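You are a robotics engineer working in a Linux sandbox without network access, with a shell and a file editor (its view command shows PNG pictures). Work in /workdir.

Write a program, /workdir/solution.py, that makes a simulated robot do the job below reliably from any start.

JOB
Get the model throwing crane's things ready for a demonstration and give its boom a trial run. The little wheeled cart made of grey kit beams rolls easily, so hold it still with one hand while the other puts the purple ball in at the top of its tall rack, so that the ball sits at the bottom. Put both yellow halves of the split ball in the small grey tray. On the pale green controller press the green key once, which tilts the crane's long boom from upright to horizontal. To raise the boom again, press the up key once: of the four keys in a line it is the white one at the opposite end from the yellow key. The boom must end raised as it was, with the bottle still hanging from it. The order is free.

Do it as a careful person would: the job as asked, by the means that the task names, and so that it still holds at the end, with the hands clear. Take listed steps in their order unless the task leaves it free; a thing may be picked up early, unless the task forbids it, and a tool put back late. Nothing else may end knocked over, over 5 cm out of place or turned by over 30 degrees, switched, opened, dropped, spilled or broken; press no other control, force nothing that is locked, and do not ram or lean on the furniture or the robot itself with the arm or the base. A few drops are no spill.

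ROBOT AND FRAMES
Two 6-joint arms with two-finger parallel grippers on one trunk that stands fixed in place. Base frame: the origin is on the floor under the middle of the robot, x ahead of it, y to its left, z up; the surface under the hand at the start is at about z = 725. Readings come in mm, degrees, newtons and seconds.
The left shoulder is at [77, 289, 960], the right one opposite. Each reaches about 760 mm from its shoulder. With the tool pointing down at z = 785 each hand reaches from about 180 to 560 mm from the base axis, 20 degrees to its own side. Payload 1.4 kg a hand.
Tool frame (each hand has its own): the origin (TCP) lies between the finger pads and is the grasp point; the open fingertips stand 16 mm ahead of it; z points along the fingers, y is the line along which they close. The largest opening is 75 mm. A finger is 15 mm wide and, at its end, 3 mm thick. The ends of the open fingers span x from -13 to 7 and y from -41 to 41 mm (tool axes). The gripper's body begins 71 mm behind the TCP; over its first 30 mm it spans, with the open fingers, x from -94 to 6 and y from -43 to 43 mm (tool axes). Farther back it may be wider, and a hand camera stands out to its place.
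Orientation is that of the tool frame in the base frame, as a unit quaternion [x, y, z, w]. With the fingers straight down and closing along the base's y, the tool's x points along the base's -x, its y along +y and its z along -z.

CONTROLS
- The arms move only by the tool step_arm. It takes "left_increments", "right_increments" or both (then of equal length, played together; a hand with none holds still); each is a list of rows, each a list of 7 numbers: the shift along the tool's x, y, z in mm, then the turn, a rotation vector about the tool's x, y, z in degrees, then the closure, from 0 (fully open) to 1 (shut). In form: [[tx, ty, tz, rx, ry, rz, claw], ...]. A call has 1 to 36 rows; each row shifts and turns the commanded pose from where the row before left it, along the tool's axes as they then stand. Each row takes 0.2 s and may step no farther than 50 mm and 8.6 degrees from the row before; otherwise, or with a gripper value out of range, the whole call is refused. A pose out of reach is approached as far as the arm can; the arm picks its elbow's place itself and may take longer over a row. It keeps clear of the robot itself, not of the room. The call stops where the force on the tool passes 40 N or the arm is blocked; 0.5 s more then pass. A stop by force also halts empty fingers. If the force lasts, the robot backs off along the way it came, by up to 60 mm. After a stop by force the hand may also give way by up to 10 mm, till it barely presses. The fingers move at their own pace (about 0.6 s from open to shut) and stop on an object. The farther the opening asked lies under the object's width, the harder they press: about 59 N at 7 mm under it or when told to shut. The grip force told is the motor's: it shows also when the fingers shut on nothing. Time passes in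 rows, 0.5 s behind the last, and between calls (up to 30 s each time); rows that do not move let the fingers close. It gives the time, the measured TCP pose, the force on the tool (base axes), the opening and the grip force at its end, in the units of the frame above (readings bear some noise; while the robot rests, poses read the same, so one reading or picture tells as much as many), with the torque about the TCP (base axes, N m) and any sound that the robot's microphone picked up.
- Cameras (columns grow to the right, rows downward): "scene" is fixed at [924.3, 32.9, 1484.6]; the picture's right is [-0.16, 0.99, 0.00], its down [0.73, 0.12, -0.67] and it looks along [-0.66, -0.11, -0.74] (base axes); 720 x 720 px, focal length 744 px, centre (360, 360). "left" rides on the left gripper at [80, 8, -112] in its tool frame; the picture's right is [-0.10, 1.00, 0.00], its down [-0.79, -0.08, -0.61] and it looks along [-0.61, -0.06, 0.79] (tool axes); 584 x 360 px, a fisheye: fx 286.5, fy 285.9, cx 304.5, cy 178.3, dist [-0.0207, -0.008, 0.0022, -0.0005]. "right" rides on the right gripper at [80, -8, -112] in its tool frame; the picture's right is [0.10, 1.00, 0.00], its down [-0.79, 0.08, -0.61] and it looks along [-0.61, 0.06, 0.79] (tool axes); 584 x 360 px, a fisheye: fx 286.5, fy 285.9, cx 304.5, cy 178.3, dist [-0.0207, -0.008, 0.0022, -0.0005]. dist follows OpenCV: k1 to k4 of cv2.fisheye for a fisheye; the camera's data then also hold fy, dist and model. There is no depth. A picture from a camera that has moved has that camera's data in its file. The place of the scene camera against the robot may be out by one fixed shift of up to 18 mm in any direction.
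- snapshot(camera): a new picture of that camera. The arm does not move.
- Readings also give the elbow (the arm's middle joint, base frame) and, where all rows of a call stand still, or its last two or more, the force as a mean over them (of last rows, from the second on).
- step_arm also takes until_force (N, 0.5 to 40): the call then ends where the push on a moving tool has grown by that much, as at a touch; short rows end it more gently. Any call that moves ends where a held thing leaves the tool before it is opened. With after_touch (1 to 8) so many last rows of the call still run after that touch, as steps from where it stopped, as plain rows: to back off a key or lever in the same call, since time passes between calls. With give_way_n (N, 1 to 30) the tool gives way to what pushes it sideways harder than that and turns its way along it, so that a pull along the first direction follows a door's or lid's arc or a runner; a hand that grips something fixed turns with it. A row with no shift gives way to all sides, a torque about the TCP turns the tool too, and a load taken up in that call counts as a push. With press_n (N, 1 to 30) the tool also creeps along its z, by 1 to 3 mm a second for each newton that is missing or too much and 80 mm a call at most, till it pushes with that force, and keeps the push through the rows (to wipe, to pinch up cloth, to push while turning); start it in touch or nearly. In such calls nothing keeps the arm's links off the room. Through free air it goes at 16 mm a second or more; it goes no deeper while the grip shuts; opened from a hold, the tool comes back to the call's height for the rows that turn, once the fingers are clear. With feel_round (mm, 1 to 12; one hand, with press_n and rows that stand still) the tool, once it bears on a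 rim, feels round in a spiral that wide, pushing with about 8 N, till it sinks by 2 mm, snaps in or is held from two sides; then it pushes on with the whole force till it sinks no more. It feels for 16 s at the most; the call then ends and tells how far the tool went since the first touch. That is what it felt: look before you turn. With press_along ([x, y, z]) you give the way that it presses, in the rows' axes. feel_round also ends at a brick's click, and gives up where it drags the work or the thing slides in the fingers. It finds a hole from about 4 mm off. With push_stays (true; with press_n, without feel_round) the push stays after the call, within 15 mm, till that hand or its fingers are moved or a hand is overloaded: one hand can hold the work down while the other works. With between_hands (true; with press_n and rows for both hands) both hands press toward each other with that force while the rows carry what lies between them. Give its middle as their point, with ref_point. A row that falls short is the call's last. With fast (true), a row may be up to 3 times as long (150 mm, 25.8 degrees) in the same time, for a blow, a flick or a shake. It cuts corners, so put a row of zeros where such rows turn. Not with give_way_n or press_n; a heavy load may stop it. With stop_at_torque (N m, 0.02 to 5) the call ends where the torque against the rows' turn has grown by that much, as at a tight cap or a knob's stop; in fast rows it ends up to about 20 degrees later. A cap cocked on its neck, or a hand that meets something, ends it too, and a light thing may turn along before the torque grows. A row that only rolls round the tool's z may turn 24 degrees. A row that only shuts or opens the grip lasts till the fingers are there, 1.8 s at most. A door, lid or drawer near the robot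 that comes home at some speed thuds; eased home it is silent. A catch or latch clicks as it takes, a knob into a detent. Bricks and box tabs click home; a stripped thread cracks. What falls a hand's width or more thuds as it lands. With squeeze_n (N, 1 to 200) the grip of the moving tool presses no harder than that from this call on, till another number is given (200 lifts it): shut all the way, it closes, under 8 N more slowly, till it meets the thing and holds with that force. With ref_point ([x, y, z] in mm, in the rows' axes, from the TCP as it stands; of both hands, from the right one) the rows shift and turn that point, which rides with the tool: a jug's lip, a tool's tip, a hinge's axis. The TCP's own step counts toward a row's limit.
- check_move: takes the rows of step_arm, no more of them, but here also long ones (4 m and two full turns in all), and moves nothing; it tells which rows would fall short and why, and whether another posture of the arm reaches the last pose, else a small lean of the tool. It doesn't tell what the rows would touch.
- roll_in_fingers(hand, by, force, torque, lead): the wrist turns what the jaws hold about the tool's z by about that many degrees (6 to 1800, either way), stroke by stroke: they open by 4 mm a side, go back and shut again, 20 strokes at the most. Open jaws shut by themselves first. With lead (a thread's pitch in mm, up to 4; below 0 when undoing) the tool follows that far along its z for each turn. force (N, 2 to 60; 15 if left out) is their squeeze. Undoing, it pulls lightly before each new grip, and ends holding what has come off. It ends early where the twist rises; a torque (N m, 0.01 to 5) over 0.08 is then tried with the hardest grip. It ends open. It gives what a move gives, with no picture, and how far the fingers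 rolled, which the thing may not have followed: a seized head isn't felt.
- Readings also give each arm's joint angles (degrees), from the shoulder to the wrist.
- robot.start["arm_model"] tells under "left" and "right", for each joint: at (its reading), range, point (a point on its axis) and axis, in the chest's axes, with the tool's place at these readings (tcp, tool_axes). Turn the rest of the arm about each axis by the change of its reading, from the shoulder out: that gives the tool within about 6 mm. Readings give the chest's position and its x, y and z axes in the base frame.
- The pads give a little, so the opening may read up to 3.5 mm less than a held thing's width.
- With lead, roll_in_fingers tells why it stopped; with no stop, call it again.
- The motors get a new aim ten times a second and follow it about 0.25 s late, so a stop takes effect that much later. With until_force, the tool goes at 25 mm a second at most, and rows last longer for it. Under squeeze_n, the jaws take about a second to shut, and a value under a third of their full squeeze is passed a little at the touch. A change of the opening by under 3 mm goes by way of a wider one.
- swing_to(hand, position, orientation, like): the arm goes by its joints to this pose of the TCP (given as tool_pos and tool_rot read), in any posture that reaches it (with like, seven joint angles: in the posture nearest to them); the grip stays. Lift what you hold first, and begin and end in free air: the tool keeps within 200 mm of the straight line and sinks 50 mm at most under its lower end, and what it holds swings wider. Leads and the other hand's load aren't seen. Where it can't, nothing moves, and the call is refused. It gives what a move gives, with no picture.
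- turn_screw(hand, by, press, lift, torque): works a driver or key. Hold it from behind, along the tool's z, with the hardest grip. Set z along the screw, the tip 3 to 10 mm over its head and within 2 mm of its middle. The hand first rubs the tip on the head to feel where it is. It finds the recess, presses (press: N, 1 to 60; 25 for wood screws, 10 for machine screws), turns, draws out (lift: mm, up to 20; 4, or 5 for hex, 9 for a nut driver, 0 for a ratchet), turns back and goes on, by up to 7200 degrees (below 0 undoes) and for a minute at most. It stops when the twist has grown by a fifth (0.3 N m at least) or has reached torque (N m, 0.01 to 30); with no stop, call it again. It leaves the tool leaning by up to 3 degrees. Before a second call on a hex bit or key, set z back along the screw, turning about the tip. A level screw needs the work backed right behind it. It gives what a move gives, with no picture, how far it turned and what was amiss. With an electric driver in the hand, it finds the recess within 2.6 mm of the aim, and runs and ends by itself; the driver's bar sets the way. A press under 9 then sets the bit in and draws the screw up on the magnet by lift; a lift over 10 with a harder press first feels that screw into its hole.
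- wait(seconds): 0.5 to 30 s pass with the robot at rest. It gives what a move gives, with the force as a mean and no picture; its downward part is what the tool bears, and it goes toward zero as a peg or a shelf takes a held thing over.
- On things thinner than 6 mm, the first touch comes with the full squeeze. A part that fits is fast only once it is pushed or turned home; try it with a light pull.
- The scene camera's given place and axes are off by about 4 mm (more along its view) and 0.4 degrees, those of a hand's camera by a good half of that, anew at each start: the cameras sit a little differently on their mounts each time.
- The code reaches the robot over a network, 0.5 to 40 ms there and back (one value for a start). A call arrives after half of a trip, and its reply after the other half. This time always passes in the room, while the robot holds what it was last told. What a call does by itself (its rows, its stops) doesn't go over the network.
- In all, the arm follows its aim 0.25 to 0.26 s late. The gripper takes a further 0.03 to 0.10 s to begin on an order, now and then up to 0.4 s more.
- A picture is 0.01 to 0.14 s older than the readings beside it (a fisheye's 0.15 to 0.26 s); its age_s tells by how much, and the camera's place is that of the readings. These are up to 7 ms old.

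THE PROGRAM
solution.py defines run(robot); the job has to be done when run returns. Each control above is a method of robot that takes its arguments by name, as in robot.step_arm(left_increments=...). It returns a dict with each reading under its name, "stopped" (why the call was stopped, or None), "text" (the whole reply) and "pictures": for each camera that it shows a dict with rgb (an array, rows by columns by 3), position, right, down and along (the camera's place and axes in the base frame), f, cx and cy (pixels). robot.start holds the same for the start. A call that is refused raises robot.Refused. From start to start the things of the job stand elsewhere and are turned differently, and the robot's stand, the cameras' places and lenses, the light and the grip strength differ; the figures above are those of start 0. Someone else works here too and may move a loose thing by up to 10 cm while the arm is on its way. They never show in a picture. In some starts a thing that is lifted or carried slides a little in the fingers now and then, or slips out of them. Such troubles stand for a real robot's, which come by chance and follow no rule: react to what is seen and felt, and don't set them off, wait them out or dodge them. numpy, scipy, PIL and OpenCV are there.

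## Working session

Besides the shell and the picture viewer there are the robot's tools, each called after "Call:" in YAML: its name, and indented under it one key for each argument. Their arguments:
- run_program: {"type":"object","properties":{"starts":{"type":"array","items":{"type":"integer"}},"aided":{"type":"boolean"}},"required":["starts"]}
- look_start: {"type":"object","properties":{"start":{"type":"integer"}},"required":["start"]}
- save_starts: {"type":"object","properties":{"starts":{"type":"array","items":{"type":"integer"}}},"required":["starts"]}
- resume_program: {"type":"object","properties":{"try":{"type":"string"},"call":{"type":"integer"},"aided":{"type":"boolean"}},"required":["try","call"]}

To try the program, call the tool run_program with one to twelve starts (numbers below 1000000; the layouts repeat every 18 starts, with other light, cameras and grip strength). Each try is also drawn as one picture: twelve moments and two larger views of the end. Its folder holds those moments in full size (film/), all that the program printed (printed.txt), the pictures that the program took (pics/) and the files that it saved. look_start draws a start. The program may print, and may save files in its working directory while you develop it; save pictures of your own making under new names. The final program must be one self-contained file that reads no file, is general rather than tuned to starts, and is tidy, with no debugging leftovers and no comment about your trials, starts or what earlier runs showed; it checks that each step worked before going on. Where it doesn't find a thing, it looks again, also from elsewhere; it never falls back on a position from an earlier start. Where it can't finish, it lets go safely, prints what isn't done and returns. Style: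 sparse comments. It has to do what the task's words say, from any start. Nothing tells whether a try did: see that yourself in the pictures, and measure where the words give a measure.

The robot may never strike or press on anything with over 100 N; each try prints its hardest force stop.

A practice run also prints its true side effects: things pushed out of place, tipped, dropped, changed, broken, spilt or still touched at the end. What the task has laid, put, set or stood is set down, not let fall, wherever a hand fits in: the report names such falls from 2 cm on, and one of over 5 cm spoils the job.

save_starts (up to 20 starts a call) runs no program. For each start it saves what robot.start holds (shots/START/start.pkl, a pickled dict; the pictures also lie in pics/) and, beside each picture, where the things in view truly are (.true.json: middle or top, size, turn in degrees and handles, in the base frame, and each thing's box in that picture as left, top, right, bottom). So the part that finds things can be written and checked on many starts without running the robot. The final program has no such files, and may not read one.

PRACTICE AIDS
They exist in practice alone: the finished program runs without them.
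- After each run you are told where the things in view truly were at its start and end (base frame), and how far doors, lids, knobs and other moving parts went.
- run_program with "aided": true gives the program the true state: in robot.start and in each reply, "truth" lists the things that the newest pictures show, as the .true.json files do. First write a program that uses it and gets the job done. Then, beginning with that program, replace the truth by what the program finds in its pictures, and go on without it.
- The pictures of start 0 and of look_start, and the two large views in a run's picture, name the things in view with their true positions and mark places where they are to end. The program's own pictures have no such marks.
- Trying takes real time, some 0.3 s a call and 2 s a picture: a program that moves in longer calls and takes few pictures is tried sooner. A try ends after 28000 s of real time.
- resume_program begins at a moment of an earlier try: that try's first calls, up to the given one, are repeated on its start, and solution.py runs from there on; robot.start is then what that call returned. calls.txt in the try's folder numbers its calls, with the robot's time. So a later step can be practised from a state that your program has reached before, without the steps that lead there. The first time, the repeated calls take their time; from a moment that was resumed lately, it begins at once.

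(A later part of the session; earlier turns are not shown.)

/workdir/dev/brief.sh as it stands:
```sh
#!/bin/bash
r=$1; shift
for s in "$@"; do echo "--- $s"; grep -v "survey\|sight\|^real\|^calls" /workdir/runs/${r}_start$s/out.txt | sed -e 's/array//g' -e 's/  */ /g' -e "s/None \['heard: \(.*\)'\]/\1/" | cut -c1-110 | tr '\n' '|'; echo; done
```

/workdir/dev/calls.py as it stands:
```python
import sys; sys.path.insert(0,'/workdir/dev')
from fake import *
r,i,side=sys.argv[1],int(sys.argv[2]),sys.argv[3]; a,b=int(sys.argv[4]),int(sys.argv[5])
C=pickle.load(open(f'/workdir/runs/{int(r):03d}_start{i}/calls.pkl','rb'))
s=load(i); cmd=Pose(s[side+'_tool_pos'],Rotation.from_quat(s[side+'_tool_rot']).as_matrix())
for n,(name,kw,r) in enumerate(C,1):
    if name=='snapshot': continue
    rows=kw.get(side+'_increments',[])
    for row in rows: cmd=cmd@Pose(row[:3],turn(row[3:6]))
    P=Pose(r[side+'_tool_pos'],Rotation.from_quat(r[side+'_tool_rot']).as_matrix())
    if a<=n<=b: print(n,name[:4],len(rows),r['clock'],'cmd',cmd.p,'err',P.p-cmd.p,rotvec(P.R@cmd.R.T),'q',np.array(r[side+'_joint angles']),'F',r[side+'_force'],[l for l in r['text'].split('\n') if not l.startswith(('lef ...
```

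Call:
run_program:
  starts: [306,307,308,309,310,311,312,313,314,315]
  aided: true

```text
start 306: the program ran to its end; ended at 397 s after 156 calls; force stops 0; side effects: none; picture: runs/029_start306/film.png
truly, at the start (base frame, mm): ball cart middle [323.0, -133.0, 834.0], turned -87.0 degrees; plastic ball middle [499.0, -235.0, 751.0], turned -77.0 degrees; cart ball rack top [315.0, -140.0, 770.0], turned -87.0 degrees; half of a split ball middle [525.0, 155.0, 738.0], turned -55.0 degrees; grey scrap tray top [431.0, 78.0, 728.0], turned -135.0 degrees; half of a split ball middle [502.0, -35.0, 738.0], turned -135.0 degrees; level key middle [640.0, 30.0, 770.0], slid to -0.0 (shut 0.0, open 2.0); up key middle [652.0, 52.0, 770.0], slid to -0.0 (shut 0.0, open 2.0); cart lamp key middle [379.0, -131.0, 796.0], slid to -0.0 (shut 0.0, open 2.0); ball gate middle [282.0, -139.0, 781.0], turned to 0.0 degrees (shut 0.0, open 95.0); cart wheel middle [362.0, -198.0, 753.0], turned to 0.0 degrees (shut 0.0, open 360.0); cart wheel middle [355.0, -65.0, 753.0], turned to 0.0 degrees (shut 0.0, open 360.0); cart front wheel middle [254.0, -190.0, 736.0], turned to 0.0 degrees (shut 0.0, open 360.0); scrap tray middle [431.0, 78.0, 742.0], turned -135.0 degrees; cart front wheel middle [249.0, -83.0, 736.0], turned to 0.0 degrees (shut 0.0, open 360.0); printer front flap middle [279.0, -456.0, 935.0], turned to -0.0 degrees (shut 0.0, open 88.0)
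truly, at the end (base frame, mm): ball cart middle [324.0, -134.0, 834.0], turned -87.0 degrees; plastic ball middle [314.0, -138.0, 796.0], turned 36.0 degrees; cart ball rack top [316.0, -140.0, 770.0], turned -87.0 degrees; half of a split ball middle [407.0, 70.0, 742.0], turned 159.0 degrees; grey scrap tray top [431.0, 80.0, 728.0], turned -135.0 degrees; half of a split ball middle [453.0, 108.0, 742.0], turned -178.0 degrees; level key middle [640.0, 30.0, 770.0], slid to -0.0 (shut 0.0, open 2.0); up key middle [652.0, 52.0, 770.0], slid to -0.0 (shut 0.0, open 2.0); printer front flap middle [279.0, -456.0, 935.0], turned to -0.0 degrees (shut 0.0, open 88.0); ball gate middle [283.0, -139.0, 781.0], turned to 0.0 degrees (shut 0.0, open 95.0); cart lamp key middle [380.0, -130.0, 796.0], slid to -0.0 (shut 0.0, open 2.0); cart front wheel middle [255.0, -191.0, 736.0], turned to -4.1 degrees (shut 0.0, open 360.0); cart wheel middle [363.0, -199.0, 753.0], turned to -4.1 degrees (shut 0.0, open 360.0); cart front wheel middle [249.0, -84.0, 736.0], turned to -2.3 degrees (shut 0.0, open 360.0); cart wheel middle [356.0, -65.0, 753.0], turned to -2.6 degrees (shut 0.0, open 360.0); scrap tray middle [431.0, 80.0, 742.0], turned -135.0 degrees
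truly, parts that move: level key slides from 0 (shut) to 2 (open) mm: -0 at the start, -0 to 2 on the way, -0 at the end; up key slides from 0 (shut) to 2 (open) mm: -0 at the start, -0 to 2 on the way, -0 at the end; cart lamp key slides from 0 (shut) to 2 (open) mm: -0 at the start, -0 to -0 on the way, -0 at the end; ball gate turns from 0 (shut) to 95 (open) degrees: 0 at the start, 0 to 0 on the way, 0 at the end; cart wheel turns from 0 (shut) to 360 (open) degrees: 0 at the start, -1 to 0 on the way, -1 at the end; cart wheel turns from 0 (shut) to 360 (open) degrees: 0 at the start, -2.6 to 0 on the way, -2.6 at the end; cart front wheel turns from 0 (shut) to 360 (open) degrees: 0 at the start, 0 to 0 on the way, 0 at the end; cart front wheel turns from 0 (shut) to 360 (open) degrees: 0 at the start, 0 to 0 on the way, 0 at the end
t': (646, 9, -119), 'tray': (430, 78, 45)} None True in [-28.3  12.5  26.1] [31.5  7.8 26. ]
== try_boom 156 385.3
All done.
calls 156 385.3
real 727

start 307: the program ran to its end; ended at 335 s after 155 calls; force stops 0; side effects: none; picture: runs/029_start307/film.png
truly, at the start (base frame, mm): ball cart middle [424.0, -144.0, 834.0], turned -105.0 degrees; plastic ball middle [589.0, -303.0, 751.0], turned 25.0 degrees; cart ball rack top [414.0, -147.0, 770.0], turned -105.0 degrees; half of a split ball middle [550.0, 150.0, 738.0], turned 45.0 degrees; grey scrap tray top [483.0, 53.0, 728.0], turned -69.0 degrees; half of a split ball middle [551.0, -88.0, 738.0], turned 39.0 degrees; level key middle [675.0, -6.0, 770.0], slid to -0.0 (shut 0.0, open 2.0); up key middle [687.0, 17.0, 770.0], slid to -0.0 (shut 0.0, open 2.0); ball gate middle [384.0, -136.0, 781.0], turned to 0.0 degrees (shut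 0.0, open 95.0); cart front wheel middle [341.0, -177.0, 736.0], turned to 0.0 degrees (shut 0.0, open 360.0); scrap tray middle [483.0, 53.0, 742.0], turned -69.0 degrees; cart lamp key middle [479.0, -158.0, 796.0], slid to -0.0 (shut 0.0, open 2.0); cart front wheel middle [369.0, -74.0, 736.0], turned to 0.0 degrees (shut 0.0, open 360.0); cart wheel middle [441.0, -218.0, 753.0], turned to 0.0 degrees (shut 0.0, open 360.0); printer front flap middle [315.0, -491.0, 935.0], turned to -0.0 degrees (shut 0.0, open 88.0); cart wheel middle [476.0, -88.0, 753.0], turned to 0.0 degrees (shut 0.0, open 360.0)
truly, at the end (base frame, mm): ball cart middle [428.0, -145.0, 834.0], turned -104.0 degrees; plastic ball middle [419.0, -148.0, 796.0], turned 139.0 degrees; cart ball rack top [418.0, -149.0, 770.0], turned -104.0 degrees; half of a split ball middle [486.0, 21.0, 742.0], turned -24.0 degrees; grey scrap tray top [478.0, 53.0, 728.0], turned -69.0 degrees; half of a split ball middle [471.0, 70.0, 742.0], turned 124.0 degrees; level key middle [675.0, -6.0, 770.0], slid to -0.0 (shut 0.0, open 2.0); up key middle [687.0, 17.0, 770.0], slid to -0.0 (shut 0.0, open 2.0); printer front flap middle [315.0, -491.0, 935.0], turned to -0.0 degrees (shut 0.0, open 88.0); ball gate middle [388.0, -138.0, 781.0], turned to 0.0 degrees (shut 0.0, open 95.0); cart front wheel middle [345.0, -179.0, 736.0], turned to -19.6 degrees (shut 0.0, open 360.0); cart wheel middle [446.0, -219.0, 753.0], turned to -9.9 degrees (shut 0.0, open 360.0); cart lamp key middle [483.0, -159.0, 796.0], slid to -0.0 (shut 0.0, open 2.0); cart front wheel middle [372.0, -76.0, 736.0], turned to -12.2 degrees (shut 0.0, open 360.0); cart wheel middle [479.0, -89.0, 753.0], turned to -8.0 degrees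 (shut 0.0, open 360.0); scrap tray middle [478.0, 53.0, 742.0], turned -69.0 degrees
truly, parts that move: level key slides from 0 (shut) to 2 (open) mm: -0 at the start, -0 to 2 on the way, -0 at the end; up key slides from 0 (shut) to 2 (open) mm: -0 at the start, -0 to 2 on the way, -0 at the end; ball gate turns from 0 (shut) to 95 (open) degrees: 0 at the start, 0 to 0 on the way, 0 at the end; cart front wheel turns from 0 (shut) to 360 (open) degrees: 0 at the start, -0.1 to 0 on the way, -0.1 at the end; cart lamp key slides from 0 (shut) to 2 (open) mm: -0 at the start, -0 to -0 on the way, -0 at the end; cart front wheel turns from 0 (shut) to 360 (open) degrees: 0 at the start, -0.1 to 0 on the way, -0.1 at the end; cart wheel turns from 0 (shut) to 360 (open) degrees: 0 at the start, 0 to 0 on the way, -0 at the end; printer front flap turns from 0 (shut) to 88 (open) degrees: -0 at the start, -0 to -0 on the way, -0 at the end
 (679, -31, -119), 'tray': (480, 46, 111)} None True in [15.5  3.  26.1] [-35.5   7.4  26.1]
== try_boom 155 334.1
All done.
calls 155 334.1
real 579

start 308: the program ran to its end; ended at 314 s after 155 calls; force stops 0; side effects: none; picture: runs/029_start308/film.png
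truly, at the start (base frame, mm): ball cart middle [424.0, -144.0, 834.0], turned -105.0 degrees; plastic ball middle [590.0, -250.0, 751.0], turned -118.0 degrees; cart ball rack top [414.0, -147.0, 770.0], turned -105.0 degrees; half of a split ball middle [542.0, 152.0, 738.0], turned -117.0 degrees; grey scrap tray top [467.0, 42.0, 728.0], turned -135.0 degrees; half of a split ball middle [537.0, -71.0, 738.0], turned -135.0 degrees; level key middle [675.0, -6.0, 770.0], slid to -0.0 (shut 0.0, open 2.0); up key middle [687.0, 17.0, 770.0], slid to -0.0 (shut 0.0, open 2.0); ball gate middle [384.0, -136.0, 781.0], turned to 0.0 degrees (shut 0.0, open 95.0); cart lamp key middle [479.0, -158.0, 796.0], slid to -0.0 (shut 0.0, open 2.0); cart front wheel middle [341.0, -177.0, 736.0], turned to 0.0 degrees (shut 0.0, open 360.0); cart wheel middle [441.0, -218.0, 753.0], turned to 0.0 degrees (shut 0.0, open 360.0); cart front wheel middle [369.0, -74.0, 736.0], turned to 0.0 degrees (shut 0.0, open 360.0); scrap tray middle [467.0, 42.0, 742.0], turned -135.0 degrees; cart wheel middle [476.0, -88.0, 753.0], turned to 0.0 degrees (shut 0.0, open 360.0); printer front flap middle [315.0, -491.0, 935.0], turned to -0.0 degrees (shut 0.0, open 88.0)
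truly, at the end (base frame, mm): ball cart middle [424.0, -144.0, 834.0], turned -105.0 degrees; plastic ball middle [416.0, -148.0, 796.0], turned -8.0 degrees; cart ball rack top [415.0, -148.0, 770.0], turned -105.0 degrees; half of a split ball middle [480.0, 66.0, 742.0], turned -137.0 degrees; grey scrap tray top [464.0, 42.0, 728.0], turned -134.0 degrees; half of a split ball middle [441.0, 22.0, 742.0], turned -120.0 degrees; level key middle [675.0, -6.0, 770.0], slid to -0.0 (shut 0.0, open 2.0); up key middle [687.0, 17.0, 770.0], slid to -0.0 (shut 0.0, open 2.0); printer front flap middle [315.0, -491.0, 935.0], turned to -0.0 degrees (shut 0.0, open 88.0); ball gate middle [384.0, -137.0, 781.0], turned to 0.0 degrees (shut 0.0, open 95.0); cart front wheel middle [342.0, -178.0, 736.0], turned to -2.8 degrees (shut 0.0, open 360.0); cart wheel middle [442.0, -218.0, 753.0], turned to -1.4 degrees (shut 0.0, open 360.0); cart lamp key middle [479.0, -158.0, 796.0], slid to -0.0 (shut 0.0, open 2.0); cart front wheel middle [368.0, -74.0, 736.0], turned to 1.1 degrees (shut 0.0, open 360.0); cart wheel middle [475.0, -88.0, 753.0], turned to -0.3 degrees (shut 0.0, open 360.0); scrap tray middle [464.0, 42.0, 742.0], turned -134.0 degrees
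truly, parts that move: level key slides from 0 (shut) to 2 (open) mm: -0 at the start, -0 to 1.9 on the way, -0 at the end; up key slides from 0 (shut) to 2 (open) mm: -0 at the start, -0 to 2 on the way, -0 at the end; ball gate turns from 0 (shut) to 95 (open) degrees: 0 at the start, 0 to 0 on the way, 0 at the end; cart lamp key slides from 0 (shut) to 2 (open) mm: -0 at the start, -0 to -0 on the way, -0 at the end; cart front wheel turns from 0 (shut) to 360 (open) degrees: 0 at the start, -0.3 to 0 on the way, -0.3 at the end; cart wheel turns from 0 (shut) to 360 (open) degrees: 0 at the start, -0.2 to 0 on the way, -0.2 at the end; cart front wheel turns from 0 (shut) to 360 (open) degrees: 0 at the start, -0.1 to 0 on the way, -0.1 at the end; cart wheel turns from 0 (shut) to 360 (open) degrees: 0 at the start, -0.1 to 0 on the way, -0.1 at the end
: (683, -23, -119), 'tray': (463, 44, 46)} None True in [-32.6   8.9  26.1] [27.4 11.9 26.1]
== try_boom 155 312.7
All done.
calls 155 312.7
real 520

start 309: the program ran to its end; ended at 404 s after 154 calls; force stops 0; side effects: none; picture: runs/029_start309/film.png
truly, at the start (base frame, mm): ball cart middle [347.0, -122.0, 834.0], turned -133.0 degrees; plastic ball middle [513.0, -254.0, 751.0], turned -46.0 degrees; cart ball rack top [337.0, -120.0, 770.0], turned -133.0 degrees; half of a split ball middle [490.0, 193.0, 738.0], turned -108.0 degrees; grey scrap tray top [402.0, 44.0, 728.0], turned 94.0 degrees; half of a split ball middle [503.0, -88.0, 738.0], turned -94.0 degrees; up key middle [652.0, 52.0, 770.0], slid to -0.0 (shut 0.0, open 2.0); cart lamp key middle [388.0, -160.0, 796.0], slid to -0.0 (shut 0.0, open 2.0); ball gate middle [315.0, -96.0, 781.0],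 turned to 0.0 degrees (shut 0.0, open 95.0); cart wheel middle [327.0, -195.0, 753.0], turned to 0.0 degrees (shut 0.0, open 360.0); cart wheel middle [419.0, -97.0, 753.0], turned to 0.0 degrees (shut 0.0, open 360.0); scrap tray middle [402.0, 44.0, 742.0], turned 94.0 degrees; cart front wheel middle [258.0, -112.0, 736.0], turned to 0.0 degrees (shut 0.0, open 360.0); cart front wheel middle [331.0, -34.0, 736.0], turned to 0.0 degrees (shut 0.0, open 360.0); printer front flap middle [279.0, -456.0, 935.0], turned to -0.0 degrees (shut 0.0, open 88.0); angle sensor cable middle [586.0, 183.0, 810.0]
truly, at the end (base frame, mm): ball cart middle [342.0, -123.0, 834.0], turned -128.0 degrees; plastic ball middle [336.0, -123.0, 796.0], turned 36.0 degrees; cart ball rack top [332.0, -123.0, 770.0], turned -128.0 degrees; half of a split ball middle [398.0, 16.0, 742.0], turned 179.0 degrees; grey scrap tray top [400.0, 43.0, 728.0], turned 94.0 degrees; half of a split ball middle [395.0, 80.0, 742.0], turned -10.0 degrees; level key middle [640.0, 30.0, 770.0], slid to -0.0 (shut 0.0, open 2.0); up key middle [652.0, 52.0, 770.0], slid to -0.0 (shut 0.0, open 2.0); printer front flap middle [279.0, -456.0, 935.0], turned to -0.0 degrees (shut 0.0, open 88.0); ball gate middle [308.0, -101.0, 781.0], turned to 0.0 degrees (shut 0.0, open 95.0); cart lamp key middle [387.0, -158.0, 796.0], slid to -0.0 (shut 0.0, open 2.0); cart wheel middle [329.0, -198.0, 753.0], turned to -5.7 degrees (shut 0.0, open 360.0); cart front wheel middle [253.0, -121.0, 736.0], turned to 9.3 degrees (shut 0.0, open 360.0); cart wheel middle [412.0, -93.0, 753.0], turned to 17.0 degrees (shut 0.0, open 360.0); cart front wheel middle [319.0, -37.0, 736.0], turned to 35.9 degrees (shut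 0.0, open 360.0); scrap tray middle [400.0, 43.0, 742.0], turned 94.0 degrees
truly, parts that move: up key slides from 0 (shut) to 2 (open) mm: -0 at the start, -0 to 2 on the way, -0 at the end; cart lamp key slides from 0 (shut) to 2 (open) mm: -0 at the start, -0 to -0 on the way, -0 at the end; ball gate turns from 0 (shut) to 95 (open) degrees: 0 at the start, 0 to 0 on the way, 0 at the end; cart wheel turns from 0 (shut) to 360 (open) degrees: 0 at the start, 0 to 0 on the way, 0 at the end; cart wheel turns from 0 (shut) to 360 (open) degrees: 0 at the start, -0.6 to 0 on the way, -0.6 at the end; cart front wheel turns from 0 (shut) to 360 (open) degrees: 0 at the start, -1.8 to 0 on the way, -1.8 at the end; cart front wheel turns from 0 (shut) to 360 (open) degrees: 0 at the start, -1.2 to 0 on the way, -1.2 at the end; printer front flap turns from 0 (shut) to 88 (open) degrees: -0 at the start, -0 to -0 on the way, -0 at the end
': (641, 10, -119), 'tray': (398, 43, 94)} None True in [35.9  5.2 26.1] [-28.4   6.2  26.1]
== try_boom 154 390.5
All done.
calls 154 390.5
real 749

start 310: the program ran to its end; ended at 322 s after 150 calls; force stops 0; side effects: none; picture: runs/029_start310/film.png
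truly, at the start (base frame, mm): ball cart middle [389.0, -108.0, 834.0], turned -105.0 degrees; plastic ball middle [544.0, -268.0, 751.0], turned -145.0 degrees; cart ball rack top [379.0, -112.0, 770.0], turned -105.0 degrees; half of a split ball middle [518.0, 191.0, 738.0], turned -32.0 degrees; grey scrap tray top [461.0, 93.0, 728.0], turned -43.0 degrees; half of a split ball middle [502.0, -35.0, 738.0], turned -135.0 degrees; level key middle [640.0, 30.0, 770.0], slid to -0.0 (shut 0.0, open 2.0); up key middle [652.0, 52.0, 770.0], slid to -0.0 (shut 0.0, open 2.0); ball gate middle [348.0, -101.0, 781.0], turned to 0.0 degrees (shut 0.0, open 95.0); cart lamp key middle [443.0, -123.0, 796.0], slid to -0.0 (shut 0.0, open 2.0); cart front wheel middle [306.0, -142.0, 736.0], turned to 0.0 degrees (shut 0.0, open 360.0); scrap tray middle [461.0, 93.0, 742.0], turned -43.0 degrees; cart wheel middle [406.0, -182.0, 753.0], turned to 0.0 degrees (shut 0.0, open 360.0); cart front wheel middle [334.0, -38.0, 736.0], turned to 0.0 degrees (shut 0.0, open 360.0); cart wheel middle [440.0, -53.0, 753.0], turned to 0.0 degrees (shut 0.0, open 360.0); angle sensor cable middle [586.0, 183.0, 810.0]
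truly, at the end (base frame, mm): ball cart middle [387.0, -108.0, 834.0], turned -104.0 degrees; plastic ball middle [370.0, -113.0, 796.0], turned 59.0 degrees; cart ball rack top [377.0, -112.0, 770.0], turned -104.0 degrees; half of a split ball middle [485.0, 74.0, 742.0], turned -156.0 degrees; grey scrap tray top [460.0, 91.0, 728.0], turned -41.0 degrees; half of a split ball middle [427.0, 109.0, 742.0], turned -37.0 degrees; level key middle [640.0, 30.0, 770.0], slid to -0.0 (shut 0.0, open 2.0); up key middle [652.0, 52.0, 770.0], slid to -0.0 (shut 0.0, open 2.0); printer front flap middle [279.0, -456.0, 935.0], turned to -0.0 degrees (shut 0.0, open 88.0); ball gate middle [346.0, -101.0, 781.0], turned to 0.0 degrees (shut 0.0, open 95.0); cart front wheel middle [304.0, -142.0, 736.0], turned to 8.5 degrees (shut 0.0, open 360.0); cart wheel middle [404.0, -182.0, 753.0], turned to 1.5 degrees (shut 0.0, open 360.0); cart lamp key middle [441.0, -122.0, 796.0], slid to -0.0 (shut 0.0, open 2.0); cart front wheel middle [331.0, -39.0, 736.0], turned to 15.4 degrees (shut 0.0, open 360.0); cart wheel middle [438.0, -52.0, 753.0], turned to 2.9 degrees (shut 0.0, open 360.0); scrap tray middle [460.0, 91.0, 742.0], turned -41.0 degrees
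truly, parts that move: level key slides from 0 (shut) to 2 (open) mm: -0 at the start, -0 to 2 on the way, -0 at the end; up key slides from 0 (shut) to 2 (open) mm: -0 at the start, -0 to 2 on the way, -0 at the end; ball gate turns from 0 (shut) to 95 (open) degrees: 0 at the start, 0 to 0 on the way, 0 at the end; cart lamp key slides from 0 (shut) to 2 (open) mm: -0 at the start, -0 to -0 on the way, -0 at the end; cart front wheel turns from 0 (shut) to 360 (open) degrees: 0 at the start, -0.6 to 0 on the way, -0.6 at the end; cart wheel turns from 0 (shut) to 360 (open) degrees: 0 at the start, -0.3 to 0 on the way, -0.3 at the end; cart front wheel turns from 0 (shut) to 360 (open) degrees: 0 at the start, -0.5 to 0 on the way, -0.5 at the end; cart wheel turns from 0 (shut) to 360 (open) degrees: 0 at the start, 0 to 0 on the way, -0 at the end
: (644, 12, -119), 'tray': (458, 91, 139)} None True in [39.8 11.1 26.1] [-27.5  -1.5  26. ]
== try_boom 150 321.2
All done.
calls 150 321.2
real 557

start 311: the program ran to its end; ended at 314 s after 155 calls; force stops 0; side effects: none; picture: runs/029_start311/film.png
truly, at the start (base frame, mm): ball cart middle [367.0, -137.0, 834.0], turned -128.0 degrees; plastic ball middle [524.0, -240.0, 751.0], turned 93.0 degrees; cart ball rack top [356.0, -136.0, 770.0], turned -128.0 degrees; half of a split ball middle [541.0, 159.0, 738.0], turned -81.0 degrees; grey scrap tray top [431.0, 78.0, 728.0], turned -135.0 degrees; half of a split ball middle [477.0, -16.0, 738.0], turned 46.0 degrees; level key middle [640.0, 30.0, 770.0], slid to -0.0 (shut 0.0, open 2.0); up key middle [652.0, 52.0, 770.0], slid to -0.0 (shut 0.0, open 2.0); cart lamp key middle [411.0, -172.0, 796.0], slid to -0.0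 (shut 0.0, open 2.0); ball gate middle [332.0, -114.0, 781.0], turned to 0.0 degrees (shut 0.0, open 95.0); cart wheel middle [354.0, -212.0, 753.0], turned to 0.0 degrees (shut 0.0, open 360.0); cart wheel middle [436.0, -106.0, 753.0], turned to 0.0 degrees (shut 0.0, open 360.0); cart front wheel middle [278.0, -135.0, 736.0], turned to 0.0 degrees (shut 0.0, open 360.0); cart front wheel middle [343.0, -51.0, 736.0], turned to 0.0 degrees (shut 0.0, open 360.0); printer front flap middle [279.0, -456.0, 935.0], turned to -0.0 degrees (shut 0.0, open 88.0); scrap tray middle [431.0, 78.0, 742.0], turned -135.0 degrees
truly, at the end (base frame, mm): ball cart middle [365.0, -137.0, 834.0], turned -126.0 degrees; plastic ball middle [354.0, -137.0, 796.0], turned -171.0 degrees; cart ball rack top [355.0, -137.0, 770.0], turned -126.0 degrees; half of a split ball middle [451.0, 105.0, 742.0], turned -126.0 degrees; grey scrap tray top [430.0, 78.0, 728.0], turned -136.0 degrees; half of a split ball middle [408.0, 53.0, 742.0], turned -8.0 degrees; level key middle [640.0, 30.0, 770.0], slid to -0.0 (shut 0.0, open 2.0); up key middle [652.0, 52.0, 770.0], slid to -0.0 (shut 0.0, open 2.0); printer front flap middle [279.0, -456.0, 935.0], turned to -0.0 degrees (shut 0.0, open 88.0); ball gate middle [330.0, -115.0, 781.0], turned to 0.0 degrees (shut 0.0, open 95.0); cart lamp key middle [411.0, -171.0, 796.0], slid to -0.0 (shut 0.0, open 2.0); cart wheel middle [354.0, -212.0, 753.0], turned to -1.1 degrees (shut 0.0, open 360.0); cart front wheel middle [276.0, -138.0, 736.0], turned to 9.0 degrees (shut 0.0, open 360.0); cart front wheel middle [339.0, -52.0, 736.0], turned to 15.5 degrees (shut 0.0, open 360.0); cart wheel middle [434.0, -104.0, 753.0], turned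 to 5.2 degrees (shut 0.0, open 360.0); scrap tray middle [430.0, 78.0, 742.0], turned -136.0 degrees
truly, parts that move: level key slides from 0 (shut) to 2 (open) mm: -0 at the start, -0 to 2 on the way, -0 at the end; up key slides from 0 (shut) to 2 (open) mm: -0 at the start, -0 to 2 on the way, -0 at the end; cart lamp key slides from 0 (shut) to 2 (open) mm: -0 at the start, -0 to -0 on the way, -0 at the end; ball gate turns from 0 (shut) to 95 (open) degrees: 0 at the start, 0 to 0 on the way, 0 at the end; cart wheel turns from 0 (shut) to 360 (open) degrees: 0 at the start, -2 to 0 on the way, -1.1 at the end; cart wheel turns from 0 (shut) to 360 (open) degrees: 0 at the start, 0 to 0.1 on the way, 0.1 at the end; cart front wheel turns from 0 (shut) to 360 (open) degrees: 0 at the start, -0.1 to 0 on the way, -0.1 at the end; cart front wheel turns from 0 (shut) to 360 (open) degrees: 0 at the start, -0.1 to 0.3 on the way, 0.3 at the end
t': (643, 9, -119), 'tray': (428, 76, 45)} None True in [32.   7.1 26. ] [-35.2   0.6  26.1]
== try_boom 155 312.9
All done.
calls 155 312.9
real 528

start 312: the program ran to its end; ended at 309 s after 149 calls; force stops 0; side effects: none; picture: runs/029_start312/film.png
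truly, at the start (base frame, mm): ball cart middle [389.0, -38.0, 834.0], turned -105.0 degrees; plastic ball middle [532.0, -138.0, 751.0], turned -172.0 degrees; cart ball rack top [379.0, -41.0, 770.0], turned -105.0 degrees; half of a split ball middle [534.0, 231.0, 738.0], turned -139.0 degrees; grey scrap tray top [434.0, 171.0, 728.0], turned 41.0 degrees; half of a split ball middle [502.0, 35.0, 738.0], turned -135.0 degrees; level key middle [639.0, 100.0, 770.0], slid to -0.0 (shut 0.0, open 2.0); up key middle [652.0, 123.0, 770.0], slid to -0.0 (shut 0.0, open 2.0); ball gate middle [348.0, -30.0, 781.0], turned to 0.0 degrees (shut 0.0, open 95.0); cart lamp key middle [443.0, -52.0, 796.0], slid to -0.0 (shut 0.0, open 2.0); cart wheel middle [406.0, -112.0, 753.0], turned to 0.0 degrees (shut 0.0, open 360.0); cart front wheel middle [306.0, -71.0, 736.0], turned to 0.0 degrees (shut 0.0, open 360.0); cart front wheel middle [334.0, 33.0, 736.0], turned to 0.0 degrees (shut 0.0, open 360.0); cart wheel middle [440.0, 18.0, 753.0], turned to 0.0 degrees (shut 0.0, open 360.0); printer front flap middle [280.0, -385.0, 935.0], turned to -0.0 degrees (shut 0.0, open 88.0); scrap tray middle [434.0, 171.0, 742.0], turned 41.0 degrees
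truly, at the end (base frame, mm): ball cart middle [390.0, -39.0, 834.0], turned -104.0 degrees; plastic ball middle [379.0, -42.0, 796.0], turned 155.0 degrees; cart ball rack top [380.0, -42.0, 770.0], turned -104.0 degrees; half of a split ball middle [449.0, 197.0, 742.0], turned 171.0 degrees; grey scrap tray top [433.0, 175.0, 728.0], turned 41.0 degrees; half of a split ball middle [409.0, 166.0, 742.0], turned -120.0 degrees; level key middle [640.0, 100.0, 770.0], slid to -0.0 (shut 0.0, open 2.0); up key middle [652.0, 123.0, 770.0], slid to -0.0 (shut 0.0, open 2.0); printer front flap middle [280.0, -385.0, 935.0], turned to -0.0 degrees (shut 0.0, open 88.0); ball gate middle [349.0, -32.0, 781.0], turned to 0.0 degrees (shut 0.0, open 95.0); cart front wheel middle [307.0, -73.0, 736.0], turned to -2.6 degrees (shut 0.0, open 360.0); cart wheel middle [408.0, -112.0, 753.0], turned to -4.0 degrees (shut 0.0, open 360.0); cart lamp key middle [445.0, -53.0, 796.0], slid to -0.0 (shut 0.0, open 2.0); scrap tray middle [433.0, 175.0, 742.0], turned 41.0 degrees; cart front wheel middle [334.0, 31.0, 736.0], turned to 2.4 degrees (shut 0.0, open 360.0); printer paper drawer middle [373.0, -435.0, 776.0], slid to 0.0 (shut 0.0, open 310.0)
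truly, parts that move: level key slides from 0 (shut) to 2 (open) mm: -0 at the start, -0 to 2 on the way, -0 at the end; up key slides from 0 (shut) to 2 (open) mm: -0 at the start, -0 to 2 on the way, -0 at the end; ball gate turns from 0 (shut) to 95 (open) degrees: 0 at the start, 0 to 0 on the way, 0 at the end; cart lamp key slides from 0 (shut) to 2 (open) mm: -0 at the start, -0 to -0 on the way, -0 at the end; cart wheel turns from 0 (shut) to 360 (open) degrees: 0 at the start, -1.3 to 0 on the way, -1.3 at the end; cart front wheel turns from 0 (shut) to 360 (open) degrees: 0 at the start, 0 to 0 on the way, 0 at the end; cart front wheel turns from 0 (shut) to 360 (open) degrees: 0 at the start, 0 to 0 on the way, 0 at the end; cart wheel turns from 0 (shut) to 360 (open) degrees: 0 at the start, 0 to 1.2 on the way, 1 at the end
: (644, 83, -119), 'tray': (434, 176, 41)} None True in [-26.   12.2  26. ] [25.6  8.1 26. ]
== try_boom 149 308.2
All done.
calls 149 308.2
real 532

start 313: the program ran to its end; ended at 333 s after 161 calls; force stops 0; side effects: none; picture: runs/029_start313/film.png
truly, at the start (base frame, mm): ball cart middle [341.0, -168.0, 834.0], turned -122.0 degrees; plastic ball middle [519.0, -266.0, 751.0], turned 3.0 degrees; cart ball rack top [330.0, -168.0, 770.0], turned -122.0 degrees; half of a split ball middle [515.0, 120.0, 738.0], turned -113.0 degrees; grey scrap tray top [404.0, 61.0, 728.0], turned -21.0 degrees; half of a split ball middle [488.0, -107.0, 738.0], turned 11.0 degrees; level key middle [604.0, -6.0, 770.0], slid to -0.0 (shut 0.0, open 2.0); up key middle [617.0, 17.0, 770.0], slid to -0.0 (shut 0.0, open 2.0); ball gate middle [304.0, -149.0, 781.0], turned to 0.0 degrees (shut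 0.0, open 95.0); cart lamp key middle [388.0, -198.0, 796.0], slid to -0.0 (shut 0.0, open 2.0); scrap tray middle [404.0, 61.0, 742.0], turned -21.0 degrees; cart wheel middle [335.0, -244.0, 753.0], turned to 0.0 degrees (shut 0.0, open 360.0); cart front wheel middle [252.0, -175.0, 736.0], turned to 0.0 degrees (shut 0.0, open 360.0); cart wheel middle [406.0, -130.0, 753.0], turned to 0.0 degrees (shut 0.0, open 360.0); cart front wheel middle [309.0, -85.0, 736.0], turned to 0.0 degrees (shut 0.0, open 360.0); angle sensor cable middle [551.0, 147.0, 810.0]
truly, at the end (base frame, mm): ball cart middle [339.0, -168.0, 834.0], turned -121.0 degrees; plastic ball middle [328.0, -168.0, 796.0], turned 99.0 degrees; cart ball rack top [328.0, -169.0, 770.0], turned -121.0 degrees; half of a split ball middle [375.0, 81.0, 742.0], turned 134.0 degrees; grey scrap tray top [404.0, 61.0, 728.0], turned -21.0 degrees; half of a split ball middle [439.0, 58.0, 742.0], turned 0.0 degrees; level key middle [604.0, -6.0, 770.0], slid to -0.0 (shut 0.0, open 2.0); up key middle [617.0, 17.0, 770.0], slid to -0.0 (shut 0.0, open 2.0); ball gate middle [302.0, -150.0, 781.0], turned to 0.0 degrees (shut 0.0, open 95.0); printer front flap middle [244.0, -491.0, 935.0], turned to -0.0 degrees (shut 0.0, open 88.0); cart lamp key middle [387.0, -197.0, 796.0], slid to -0.0 (shut 0.0, open 2.0); cart wheel middle [334.0, -244.0, 753.0], turned to 0.6 degrees (shut 0.0, open 360.0); cart front wheel middle [250.0, -177.0, 736.0], turned to 5.5 degrees (shut 0.0, open 360.0); cart front wheel middle [305.0, -85.0, 736.0], turned to 14.2 degrees (shut 0.0, open 360.0); cart wheel middle [404.0, -129.0, 753.0], turned to 4.9 degrees (shut 0.0, open 360.0); long boom middle [584.0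, 251.0, 977.0], turned to -0.0 degrees (shut 0.0, open 54.0)
truly, parts that move: level key slides from 0 (shut) to 2 (open) mm: -0 at the start, -0 to 2 on the way, -0 at the end; up key slides from 0 (shut) to 2 (open) mm: -0 at the start, -0 to 2 on the way, -0 at the end; ball gate turns from 0 (shut) to 95 (open) degrees: 0 at the start, 0 to 0 on the way, 0 at the end; cart lamp key slides from 0 (shut) to 2 (open) mm: -0 at the start, -0 to -0 on the way, -0 at the end; cart wheel turns from 0 (shut) to 360 (open) degrees: 0 at the start, 0 to 0 on the way, 0 at the end; cart front wheel turns from 0 (shut) to 360 (open) degrees: 0 at the start, 0 to 0 on the way, 0 at the end; cart wheel turns from 0 (shut) to 360 (open) degrees: 0 at the start, -0.2 to 1.1 on the way, 0.6 at the end; cart front wheel turns from 0 (shut) to 360 (open) degrees: 0 at the start, -4.1 to 0 on the way, -4.1 at the end
 (608, -32, -119), 'tray': (403, 54, 159)} None True in [39.7 -7.7 26.1] [-29.4  -9.   26.1]
== try_boom 161 331.8
All done.
calls 161 331.8
real 583

start 314: the program ran to its end; ended at 329 s after 150 calls; force stops 0; side effects: none; picture: runs/029_start314/film.png
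truly, at the start (base frame, mm): ball cart middle [389.0, -108.0, 834.0], turned -105.0 degrees; plastic ball middle [524.0, -243.0, 751.0], turned 120.0 degrees; cart ball rack top [379.0, -112.0, 770.0], turned -105.0 degrees; half of a split ball middle [508.0, 175.0, 738.0], turned 69.0 degrees; grey scrap tray top [441.0, 93.0, 728.0], turned 123.0 degrees; half of a split ball middle [498.0, -34.0, 738.0], turned 137.0 degrees; level key middle [640.0, 30.0, 770.0], slid to -0.0 (shut 0.0, open 2.0); up key middle [652.0, 52.0, 770.0], slid to -0.0 (shut 0.0, open 2.0); ball gate middle [348.0, -101.0, 781.0], turned to 0.0 degrees (shut 0.0, open 95.0); cart lamp key middle [443.0, -123.0, 796.0], slid to -0.0 (shut 0.0, open 2.0); cart wheel middle [406.0, -182.0, 753.0], turned to 0.0 degrees (shut 0.0, open 360.0); cart front wheel middle [306.0, -142.0, 736.0], turned to 0.0 degrees (shut 0.0, open 360.0); cart wheel middle [440.0, -53.0, 753.0], turned to 0.0 degrees (shut 0.0, open 360.0); cart front wheel middle [334.0, -38.0, 736.0], turned to 0.0 degrees (shut 0.0, open 360.0); printer front flap middle [279.0, -456.0, 935.0], turned to -0.0 degrees (shut 0.0, open 88.0); scrap tray middle [441.0, 93.0, 742.0], turned 123.0 degrees
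truly, at the end (base frame, mm): ball cart middle [391.0, -109.0, 834.0], turned -105.0 degrees; plastic ball middle [382.0, -110.0, 796.0], turned -127.0 degrees; cart ball rack top [381.0, -113.0, 770.0], turned -105.0 degrees; half of a split ball middle [451.0, 67.0, 742.0], turned 14.0 degrees; grey scrap tray top [440.0, 93.0, 728.0], turned 123.0 degrees; half of a split ball middle [420.0, 115.0, 742.0], turned -38.0 degrees; level key middle [640.0, 30.0, 770.0], slid to -0.0 (shut 0.0, open 2.0); up key middle [652.0, 52.0, 770.0], slid to -0.0 (shut 0.0, open 2.0); printer front flap middle [279.0, -456.0, 935.0], turned to -0.0 degrees (shut 0.0, open 88.0); ball gate middle [350.0, -102.0, 781.0], turned to 0.0 degrees (shut 0.0, open 95.0); cart front wheel middle [308.0, -143.0, 736.0], turned to -1.4 degrees (shut 0.0, open 360.0); cart wheel middle [408.0, -183.0, 753.0], turned to -4.9 degrees (shut 0.0, open 360.0); cart lamp key middle [446.0, -124.0, 796.0], slid to -0.0 (shut 0.0, open 2.0); cart front wheel middle [336.0, -39.0, 736.0], turned to 2.0 degrees (shut 0.0, open 360.0); scrap tray middle [440.0, 93.0, 742.0], turned 123.0 degrees; cart wheel middle [442.0, -54.0, 753.0], turned to -4.4 degrees (shut 0.0, open 360.0)
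truly, parts that move: level key slides from 0 (shut) to 2 (open) mm: -0 at the start, -0 to 2 on the way, -0 at the end; up key slides from 0 (shut) to 2 (open) mm: -0 at the start, -0 to 2 on the way, -0 at the end; ball gate turns from 0 (shut) to 95 (open) degrees: 0 at the start, 0 to 0 on the way, 0 at the end; cart lamp key slides from 0 (shut) to 2 (open) mm: -0 at the start, -0 to -0 on the way, -0 at the end; cart wheel turns from 0 (shut) to 360 (open) degrees: 0 at the start, -0.6 to 0 on the way, -0.6 at the end; cart front wheel turns from 0 (shut) to 360 (open) degrees: 0 at the start, -0.8 to 0 on the way, -0.8 at the end; cart wheel turns from 0 (shut) to 360 (open) degrees: 0 at the start, -0.1 to 0 on the way, -0.1 at the end; cart front wheel turns from 0 (shut) to 360 (open) degrees: 0 at the start, -0.5 to 0 on the way, -0.5 at the end
': (643, 7, -119), 'tray': (441, 90, 123)} None True in [26.7  5.3 26.2] [-30.6   5.7  26.2]
== try_boom 150 327.6
All done.
calls 150 327.6
real 572

start 315: the program ran to its end; ended at 291 s after 137 calls; force stops 0; side effects: none; picture: runs/029_start315/film.png
truly, at the start (base frame, mm): ball cart middle [355.0, -113.0, 834.0], turned -85.0 degrees; plastic ball middle [494.0, -234.0, 751.0], turned -97.0 degrees; cart ball rack top [347.0, -120.0, 770.0], turned -85.0 degrees; half of a split ball middle [491.0, 158.0, 738.0], turned -53.0 degrees; grey scrap tray top [443.0, 85.0, 728.0], turned 133.0 degrees; half of a split ball middle [502.0, -35.0, 738.0], turned -135.0 degrees; level key middle [640.0, 30.0, 770.0], slid to -0.0 (shut 0.0, open 2.0); up key middle [652.0, 52.0, 770.0], slid to -0.0 (shut 0.0, open 2.0); ball gate middle [314.0, -120.0, 781.0], turned to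 0.0 degrees (shut 0.0, open 95.0); cart lamp key middle [411.0, -108.0, 796.0], slid to -0.0 (shut 0.0, open 2.0); cart wheel middle [396.0, -176.0, 753.0], turned to 0.0 degrees (shut 0.0, open 360.0); cart front wheel middle [288.0, -172.0, 736.0], turned to 0.0 degrees (shut 0.0, open 360.0); cart wheel middle [384.0, -43.0, 753.0], turned to 0.0 degrees (shut 0.0, open 360.0); cart front wheel middle [279.0, -66.0, 736.0], turned to 0.0 degrees (shut 0.0, open 360.0); scrap tray middle [443.0, 85.0, 742.0], turned 133.0 degrees; printer front flap middle [279.0, -456.0, 935.0], turned to -0.0 degrees (shut 0.0, open 88.0)
truly, at the end (base frame, mm): ball cart middle [354.0, -113.0, 834.0], turned -85.0 degrees; plastic ball middle [349.0, -120.0, 796.0], turned 31.0 degrees; cart ball rack top [346.0, -120.0, 770.0], turned -85.0 degrees; half of a split ball middle [466.0, 63.0, 742.0], turned 172.0 degrees; grey scrap tray top [443.0, 89.0, 728.0], turned 133.0 degrees; half of a split ball middle [414.0, 115.0, 742.0], turned -86.0 degrees; level key middle [640.0, 30.0, 770.0], slid to -0.0 (shut 0.0, open 2.0); up key middle [652.0, 52.0, 770.0], slid to -0.0 (shut 0.0, open 2.0); printer front flap middle [279.0, -456.0, 935.0], turned to -0.0 degrees (shut 0.0, open 88.0); ball gate middle [314.0, -120.0, 781.0], turned to 0.0 degrees (shut 0.0, open 95.0); cart front wheel middle [288.0, -172.0, 736.0], turned to 1.0 degrees (shut 0.0, open 360.0); cart lamp key middle [411.0, -108.0, 796.0], slid to -0.0 (shut 0.0, open 2.0); cart wheel middle [396.0, -177.0, 753.0], turned to 0.3 degrees (shut 0.0, open 360.0); cart front wheel middle [278.0, -66.0, 736.0], turned to 0.5 degrees (shut 0.0, open 360.0); cart wheel middle [384.0, -43.0, 753.0], turned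 to 0.0 degrees (shut 0.0, open 360.0); scrap tray middle [443.0, 89.0, 742.0], turned 133.0 degrees
truly, parts that move: level key slides from 0 (shut) to 2 (open) mm: -0 at the start, -0 to 2 on the way, -0 at the end; up key slides from 0 (shut) to 2 (open) mm: -0 at the start, -0 to 2 on the way, -0 at the end; ball gate turns from 0 (shut) to 95 (open) degrees: 0 at the start, 0 to 0 on the way, 0 at the end; cart lamp key slides from 0 (shut) to 2 (open) mm: -0 at the start, -0 to -0 on the way, -0 at the end; cart wheel turns from 0 (shut) to 360 (open) degrees: 0 at the start, 0 to 0.4 on the way, 0.3 at the end; cart front wheel turns from 0 (shut) to 360 (open) degrees: 0 at the start, 0 to 1.2 on the way, 1 at the end; cart wheel turns from 0 (shut) to 360 (open) degrees: 0 at the start, 0 to 0.5 on the way, 0 at the end; cart front wheel turns from 0 (shut) to 360 (open) degrees: 0 at the start, 0 to 0 on the way, 0 at the end
': (644, 9, -119), 'tray': (442, 86, 133)} None True in [-31.6   1.8  26.1] [42.1  4.6 26.2]
== try_boom 137 290.5
All done.
calls 137 290.5
real 523
```

```bash
cd /workdir/dev; ./brief.sh 029 306 307 308 309 310 311 312 313 314 315 | sed -e 's/| hover[^|]*//g; s/== //g'
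```

```text
--- 306
clear_halves 0 0.0|clear_halves: the half is not where it was|clear_halves 8 46.8| gripped 48.3| stowed [([-22.7, 5.9, 28.5])]| gripped 48.3| stowed [([36.3, 6.8, 31.3]), ([-24. , 12.6, 30.3])]|load_ball 71 170.6| gripped 50.3| holding 11.2| !! 108 thud|try_boom 115 276.3| !! 128 click| display LEVEL| !! 149 click| display UP|clear_halves 154 385.3|load_ball 155 385.3|try_boom 156 385.3|All done.|
--- 307
clear_halves 0 0.0| gripped 48.8| stowed [([-32.8, 3.4, 31.6])]| gripped 50.5| stowed [([33.1, 4.5, 27.8]), ([-18.4, 9.5, 29.7])]|load_ball 69 131.5| gripped 50.7| holding 10.9| !! 113 thud|try_boom 120 229.2| !! 131 click| display LEVEL| !! 148 click| display UP|clear_halves 153 334.1|load_ball 154 334.1|try_boom 155 334.1|All done.|
--- 308
clear_halves 0 0.0| gripped 49.8| stowed [([25.1, 8.7, 31.8])]| gripped 50.8| stowed [([-33.6, 2.8, 32.5]), ([24.7, 5.1, 31.4])]|load_ball 65 121.1| gripped 50.9| holding 10.8| !! 113 thud|try_boom 120 223.6| !! 131 click| display LEVEL| !! 148 click| display UP|clear_halves 153 312.7|load_ball 154 312.7|try_boom 155 312.7|All done.|
--- 309
clear_halves 0 0.0| gripped 50.0| stowed [([-25.2, 6.5, 29.4])]| gripped 49.1| stowed [([-29.5, 4. , 31.7]), ([34.7, 2.6, 32.5])]|load_ball 67 143.8| gripped 50.8| holding 11.1| !! 114 thud|try_boom 121 277.6| !! 132 click| display LEVEL| !! 147 click| display UP|clear_halves 152 390.5|load_ball 153 390.5|try_boom 154 390.5|All done.|
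--- 310
clear_halves 0 0.0| gripped 48.7| stowed [([-28.2, -3. , 30.4])]| gripped 49.2| stowed [([34.1, 12.5, 27.1]), ([-31. , -2.5, 23.7])]|load_ball 70 126.6| gripped 49.7| holding 10.9|try_boom 117 217.6| !! 128 click| display LEVEL| !! 143 click| display UP|clear_halves 148 321.2|load_ball 149 321.2|try_boom 150 321.2|All done.|
--- 311
clear_halves 0 0.0| gripped 50.4| stowed [([-32.3, -1. , 33.6])]| gripped 51.0| stowed [([-34.6, -4.7, 33.2]), ([31.5, 1.9, 32.7])]|load_ball 65 128.1| gripped 50.8| holding 11.2| !! 115 thud|try_boom 122 225.9| !! 133 click| display LEVEL| !! 148 click| display UP|clear_halves 153 312.9|load_ball 154 312.9|try_boom 155 312.9|All done.|
--- 312
clear_halves 0 0.0| gripped 50.5| stowed [([28. , 8.5, 35.5])]| gripped 50.4| stowed [([-22.2, 10.6, 31.7]), ([28. , 5.7, 28.6])]|load_ball 61 116.1| gripped 50.4| holding 11.3| !! 104 thud|try_boom 111 211.8| !! 125 click| display LEVEL| !! 142 click| display UP|clear_halves 147 308.2|load_ball 148 308.2|try_boom 149 308.2|All done.|
--- 313
clear_halves 0 0.0| gripped 50.6| stowed [([-35.1, -5.2, 27.8])]| gripped 50.6| stowed [([31.7, -7.1, 32.7]), ([-35.5, -8.7, 32.8])]|load_ball 61 125.0| gripped 51.0| holding 11.0| !! 119 thud|try_boom 126 241.0| !! 137 click, click, click| display LEVEL| !! 154 click| display UP|clear_halves 159 331.8|load_ball 160 331.8|try_boom 161 331.8|All done.|
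--- 314
clear_halves 0 0.0| gripped 49.6| stowed [([-27.6, 2.8, 32.4])]| gripped 49.7| stowed [([-29.2, 4.4, 27.4]), ([30.5, 4. , 27.8])]|load_ball 63 137.6| gripped 50.8| holding 10.9| !! 105 thud|try_boom 112 232.5| !! 123 click| look [652.3 -19.3 769. ] left 2.6| align controller 0.8 [ 5.9 2.6 10.7] [-0.4 -2.8 -0.2]| display LEVEL| !! 141 click| look [652.4 -19.3 769. ] left 2.6| align controller 0.8 [ 5.7 3. 10.3] [-0.1 -2.7 -0.3]| display UP|clear_halves 148 327.6|load_ball 149 327.6|try_boom 150 327.6|All done.|
--- 315
clear_halves 0 0.0| gripped 50.8| stowed [([-32.5, -3.6, 30.2])]| gripped 50.6| stowed [([35.9, -1.5, 31.4]), ([-34. , -1.9, 44.7])]|load_ball 56 109.8| gripped 50.7| holding 11.1| !! 92 thud|try_boom 99 194.5| !! 110 click| display LEVEL| !! 130 click| display UP|clear_halves 135 290.5|load_ball 136 290.5|try_boom 137 290.5|All done.|
```

```bash
cd /workdir/dev; sed -n '/try_boom/,/clear_halves/p' ../runs/029_start313/out.txt | cut -c1-150 | head -24; python calls.py 29 313 left 128 156 | cut -c1-220; cat x7.py
```

```text
== try_boom 126 241.0
   survey set() {'cart': (324, -180, -121), 'cont': (608, -32, -119), 'tray': (403, 54, 159)} None True in [39.5 -7.7 26.1] [-29.4  -9.   26.1]
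     sight controller 0.89 [-0.2 -8.  16.4] [-3.3 -4.4 -2. ]
     sight controller 0.87 [-2.4 -5.5 13.7] [-3.6 -4.2 -2.2]
   hover 24.2 0.7 1.1
     sight controller 0.84 [-2.9 -4.3 14.4] [-3.5 -4.2 -2.1]
   hover 7.4 -0.7 1.4
  !! 137 None ['heard: click, click, click']
   display LEVEL
   survey set() {'cart': (324, -180, -121), 'cont': (608, -32, -119), 'tray': (403, 54, 159)} None True in [39.5 -7.7 26.1] [-29.4  -9.   26.1]
     sight controller 0.87 [ 0.1 -3.  17.1] [-3.3 -4.6 -1.7]
     sight controller 0.9 [ 1.3 -3.5 17.3] [-3.4 -4.6 -1.6]
     sight controller 0.84 [-1.9 -1.5 13.9] [-3.2 -4.3 -1.9]
   hover 23.5 1.5 2.0
     sight controller 0.81 [-2.9 -1.2 14. ] [-3.2 -4.2 -1.8]
   hover 9.3 -1.2 1.3
  !! 154 None ['heard: click']
   display UP
== clear_halves 159 331.8
== try_boom 161 331.8
All done.
calls 161 331.8
real 583
from fake import *
import harness
CFG=[(t,w,v) for t in (44,58) for w,v in (('c',1.3),('c',4),('s',1.2),('s',4),('w',1),('w',3))]
W={'c':np.array([1,1,1,2,0,0.]),'s':np.array([0,1,0,0,0,0.]),'w':np.array([0,0,0,1,0,0.])}
DEEP={'c':24,'s':18,'w':9}
def stroke(L,pose,w):
    q,_=L.kin.solve(pose.p[None],pose.R[None],L.joints); _,p,R=L.kin.chain(q+np.vstack([np.zeros(6),0.1*np.eye(6)]))
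    J=((p+R@FINGERTIP)[1:]-(p+R@FINGERTIP)[0])*10; u=-J[:,2]*w; u/=np.linalg.norm(u@J)
    def at(base,s):
        _,a,b=L.kin.chain(q+np.outer([0,s],u)); return base@Pose(a[0],b[0]).inverse()@Pose(a[1],b[1])
    return at,u@J,u
def run(robot):
    c=Cell(robot); set_truth(c,harness.which(robot)); L,R=c.left,c.right
    R.park(); L.grip(0); key=GREEN_KEY; ctl=c.places[CONTROLLER]
    plan=plan_press(c,L,key); target=ModelTarget(CONTROLLER,ctl,key); L.arrive(plan,target)
    hd=L.heading_to(ctl(key)); F=turn([0,0,hd]); inward=-F[:,0]
    for cfg in CFG:
        tilt,w,v=cfg; Rm=aim(hd+3,tilt,90); goal=Pose(ctl(key)-Rm@FINGERTIP,Rm)
        ap,d1,u1=stroke(L,goal.shifted(target.offset),W['c']); go,d2,u2=stroke(L,goal.shifted(target.offset),W[w])
        L.glide(ap(goal.shifted(target.offset),-50)); target.sight(L.look()); top=goal.shifted(target.offset+1.5*inward); out=[]
        gap=8; hover=top.shifted(-gap*d2); fix=np.zeros(3); sh=2
        for k in range(7):
            base=hover.shifted(fix); L.glide(ap(base,-55),stride=14); pre=c.readings['text'].count('click')
            L.play([ap(base,-55+(55+sh)*s) for s in (1-np.cos(np.pi*(np.arange(1,15)/14)**.8))/2],rest=1); pre+=c.readings['text'].count('click')
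            miss=hover(FINGERTIP)-L.pose(FINGERTIP); al=miss[2]/d1[2]; fix=fix+miss-al*d1; sh+=al-1
            if k==0: print(cfg,d1@F,d2@F,u1*30,'first miss',miss@F); continue
            g=(top(FINGERTIP)-L.pose(FINGERTIP))[2]/d2[2]; n=min(36,int(np.ceil((g+DEEP[w])/v))); start=L.command
            L.play([go(start,(g+DEEP[w])*(j+1)/n) for j in range(n)])
            t=[x for x in c.readings['truth'] if x['name']=='level key']; tip=(L.pose(FINGERTIP)-top(FINGERTIP))@F
            out.append(f"{pre or ''}{'+' if pre else ''}{c.readings['text'].count('click')}({t[0]['now']:.1f},{tip[0]:.0f},g{g:.0f})")
        print('CFG',cfg,' '.join(out),t[0]['centre'][:2],round(sh),fix@F)
        L.glide(ap(base,-55),stride=14)Traceback (most recent call last):
  File "/workdir/dev/calls.py", line 5, in <module>
    s=load(i); cmd=Pose(s[side+'_tool_pos'],Rotation.from_quat(s[side+'_tool_rot']).as_matrix())
  File "/workdir/dev/common.py", line 2, in load
    def load(i): return pickle.load(open(f'/workdir/shots/{i}/start.pkl','rb'))
                                    ~~~~^^^^^^^^^^^^^^^^^^^^^^^^^^^^^^^^^^^^^^
FileNotFoundError: [Errno 2] No such file or directory: '/workdir/shots/313/start.pkl'
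```

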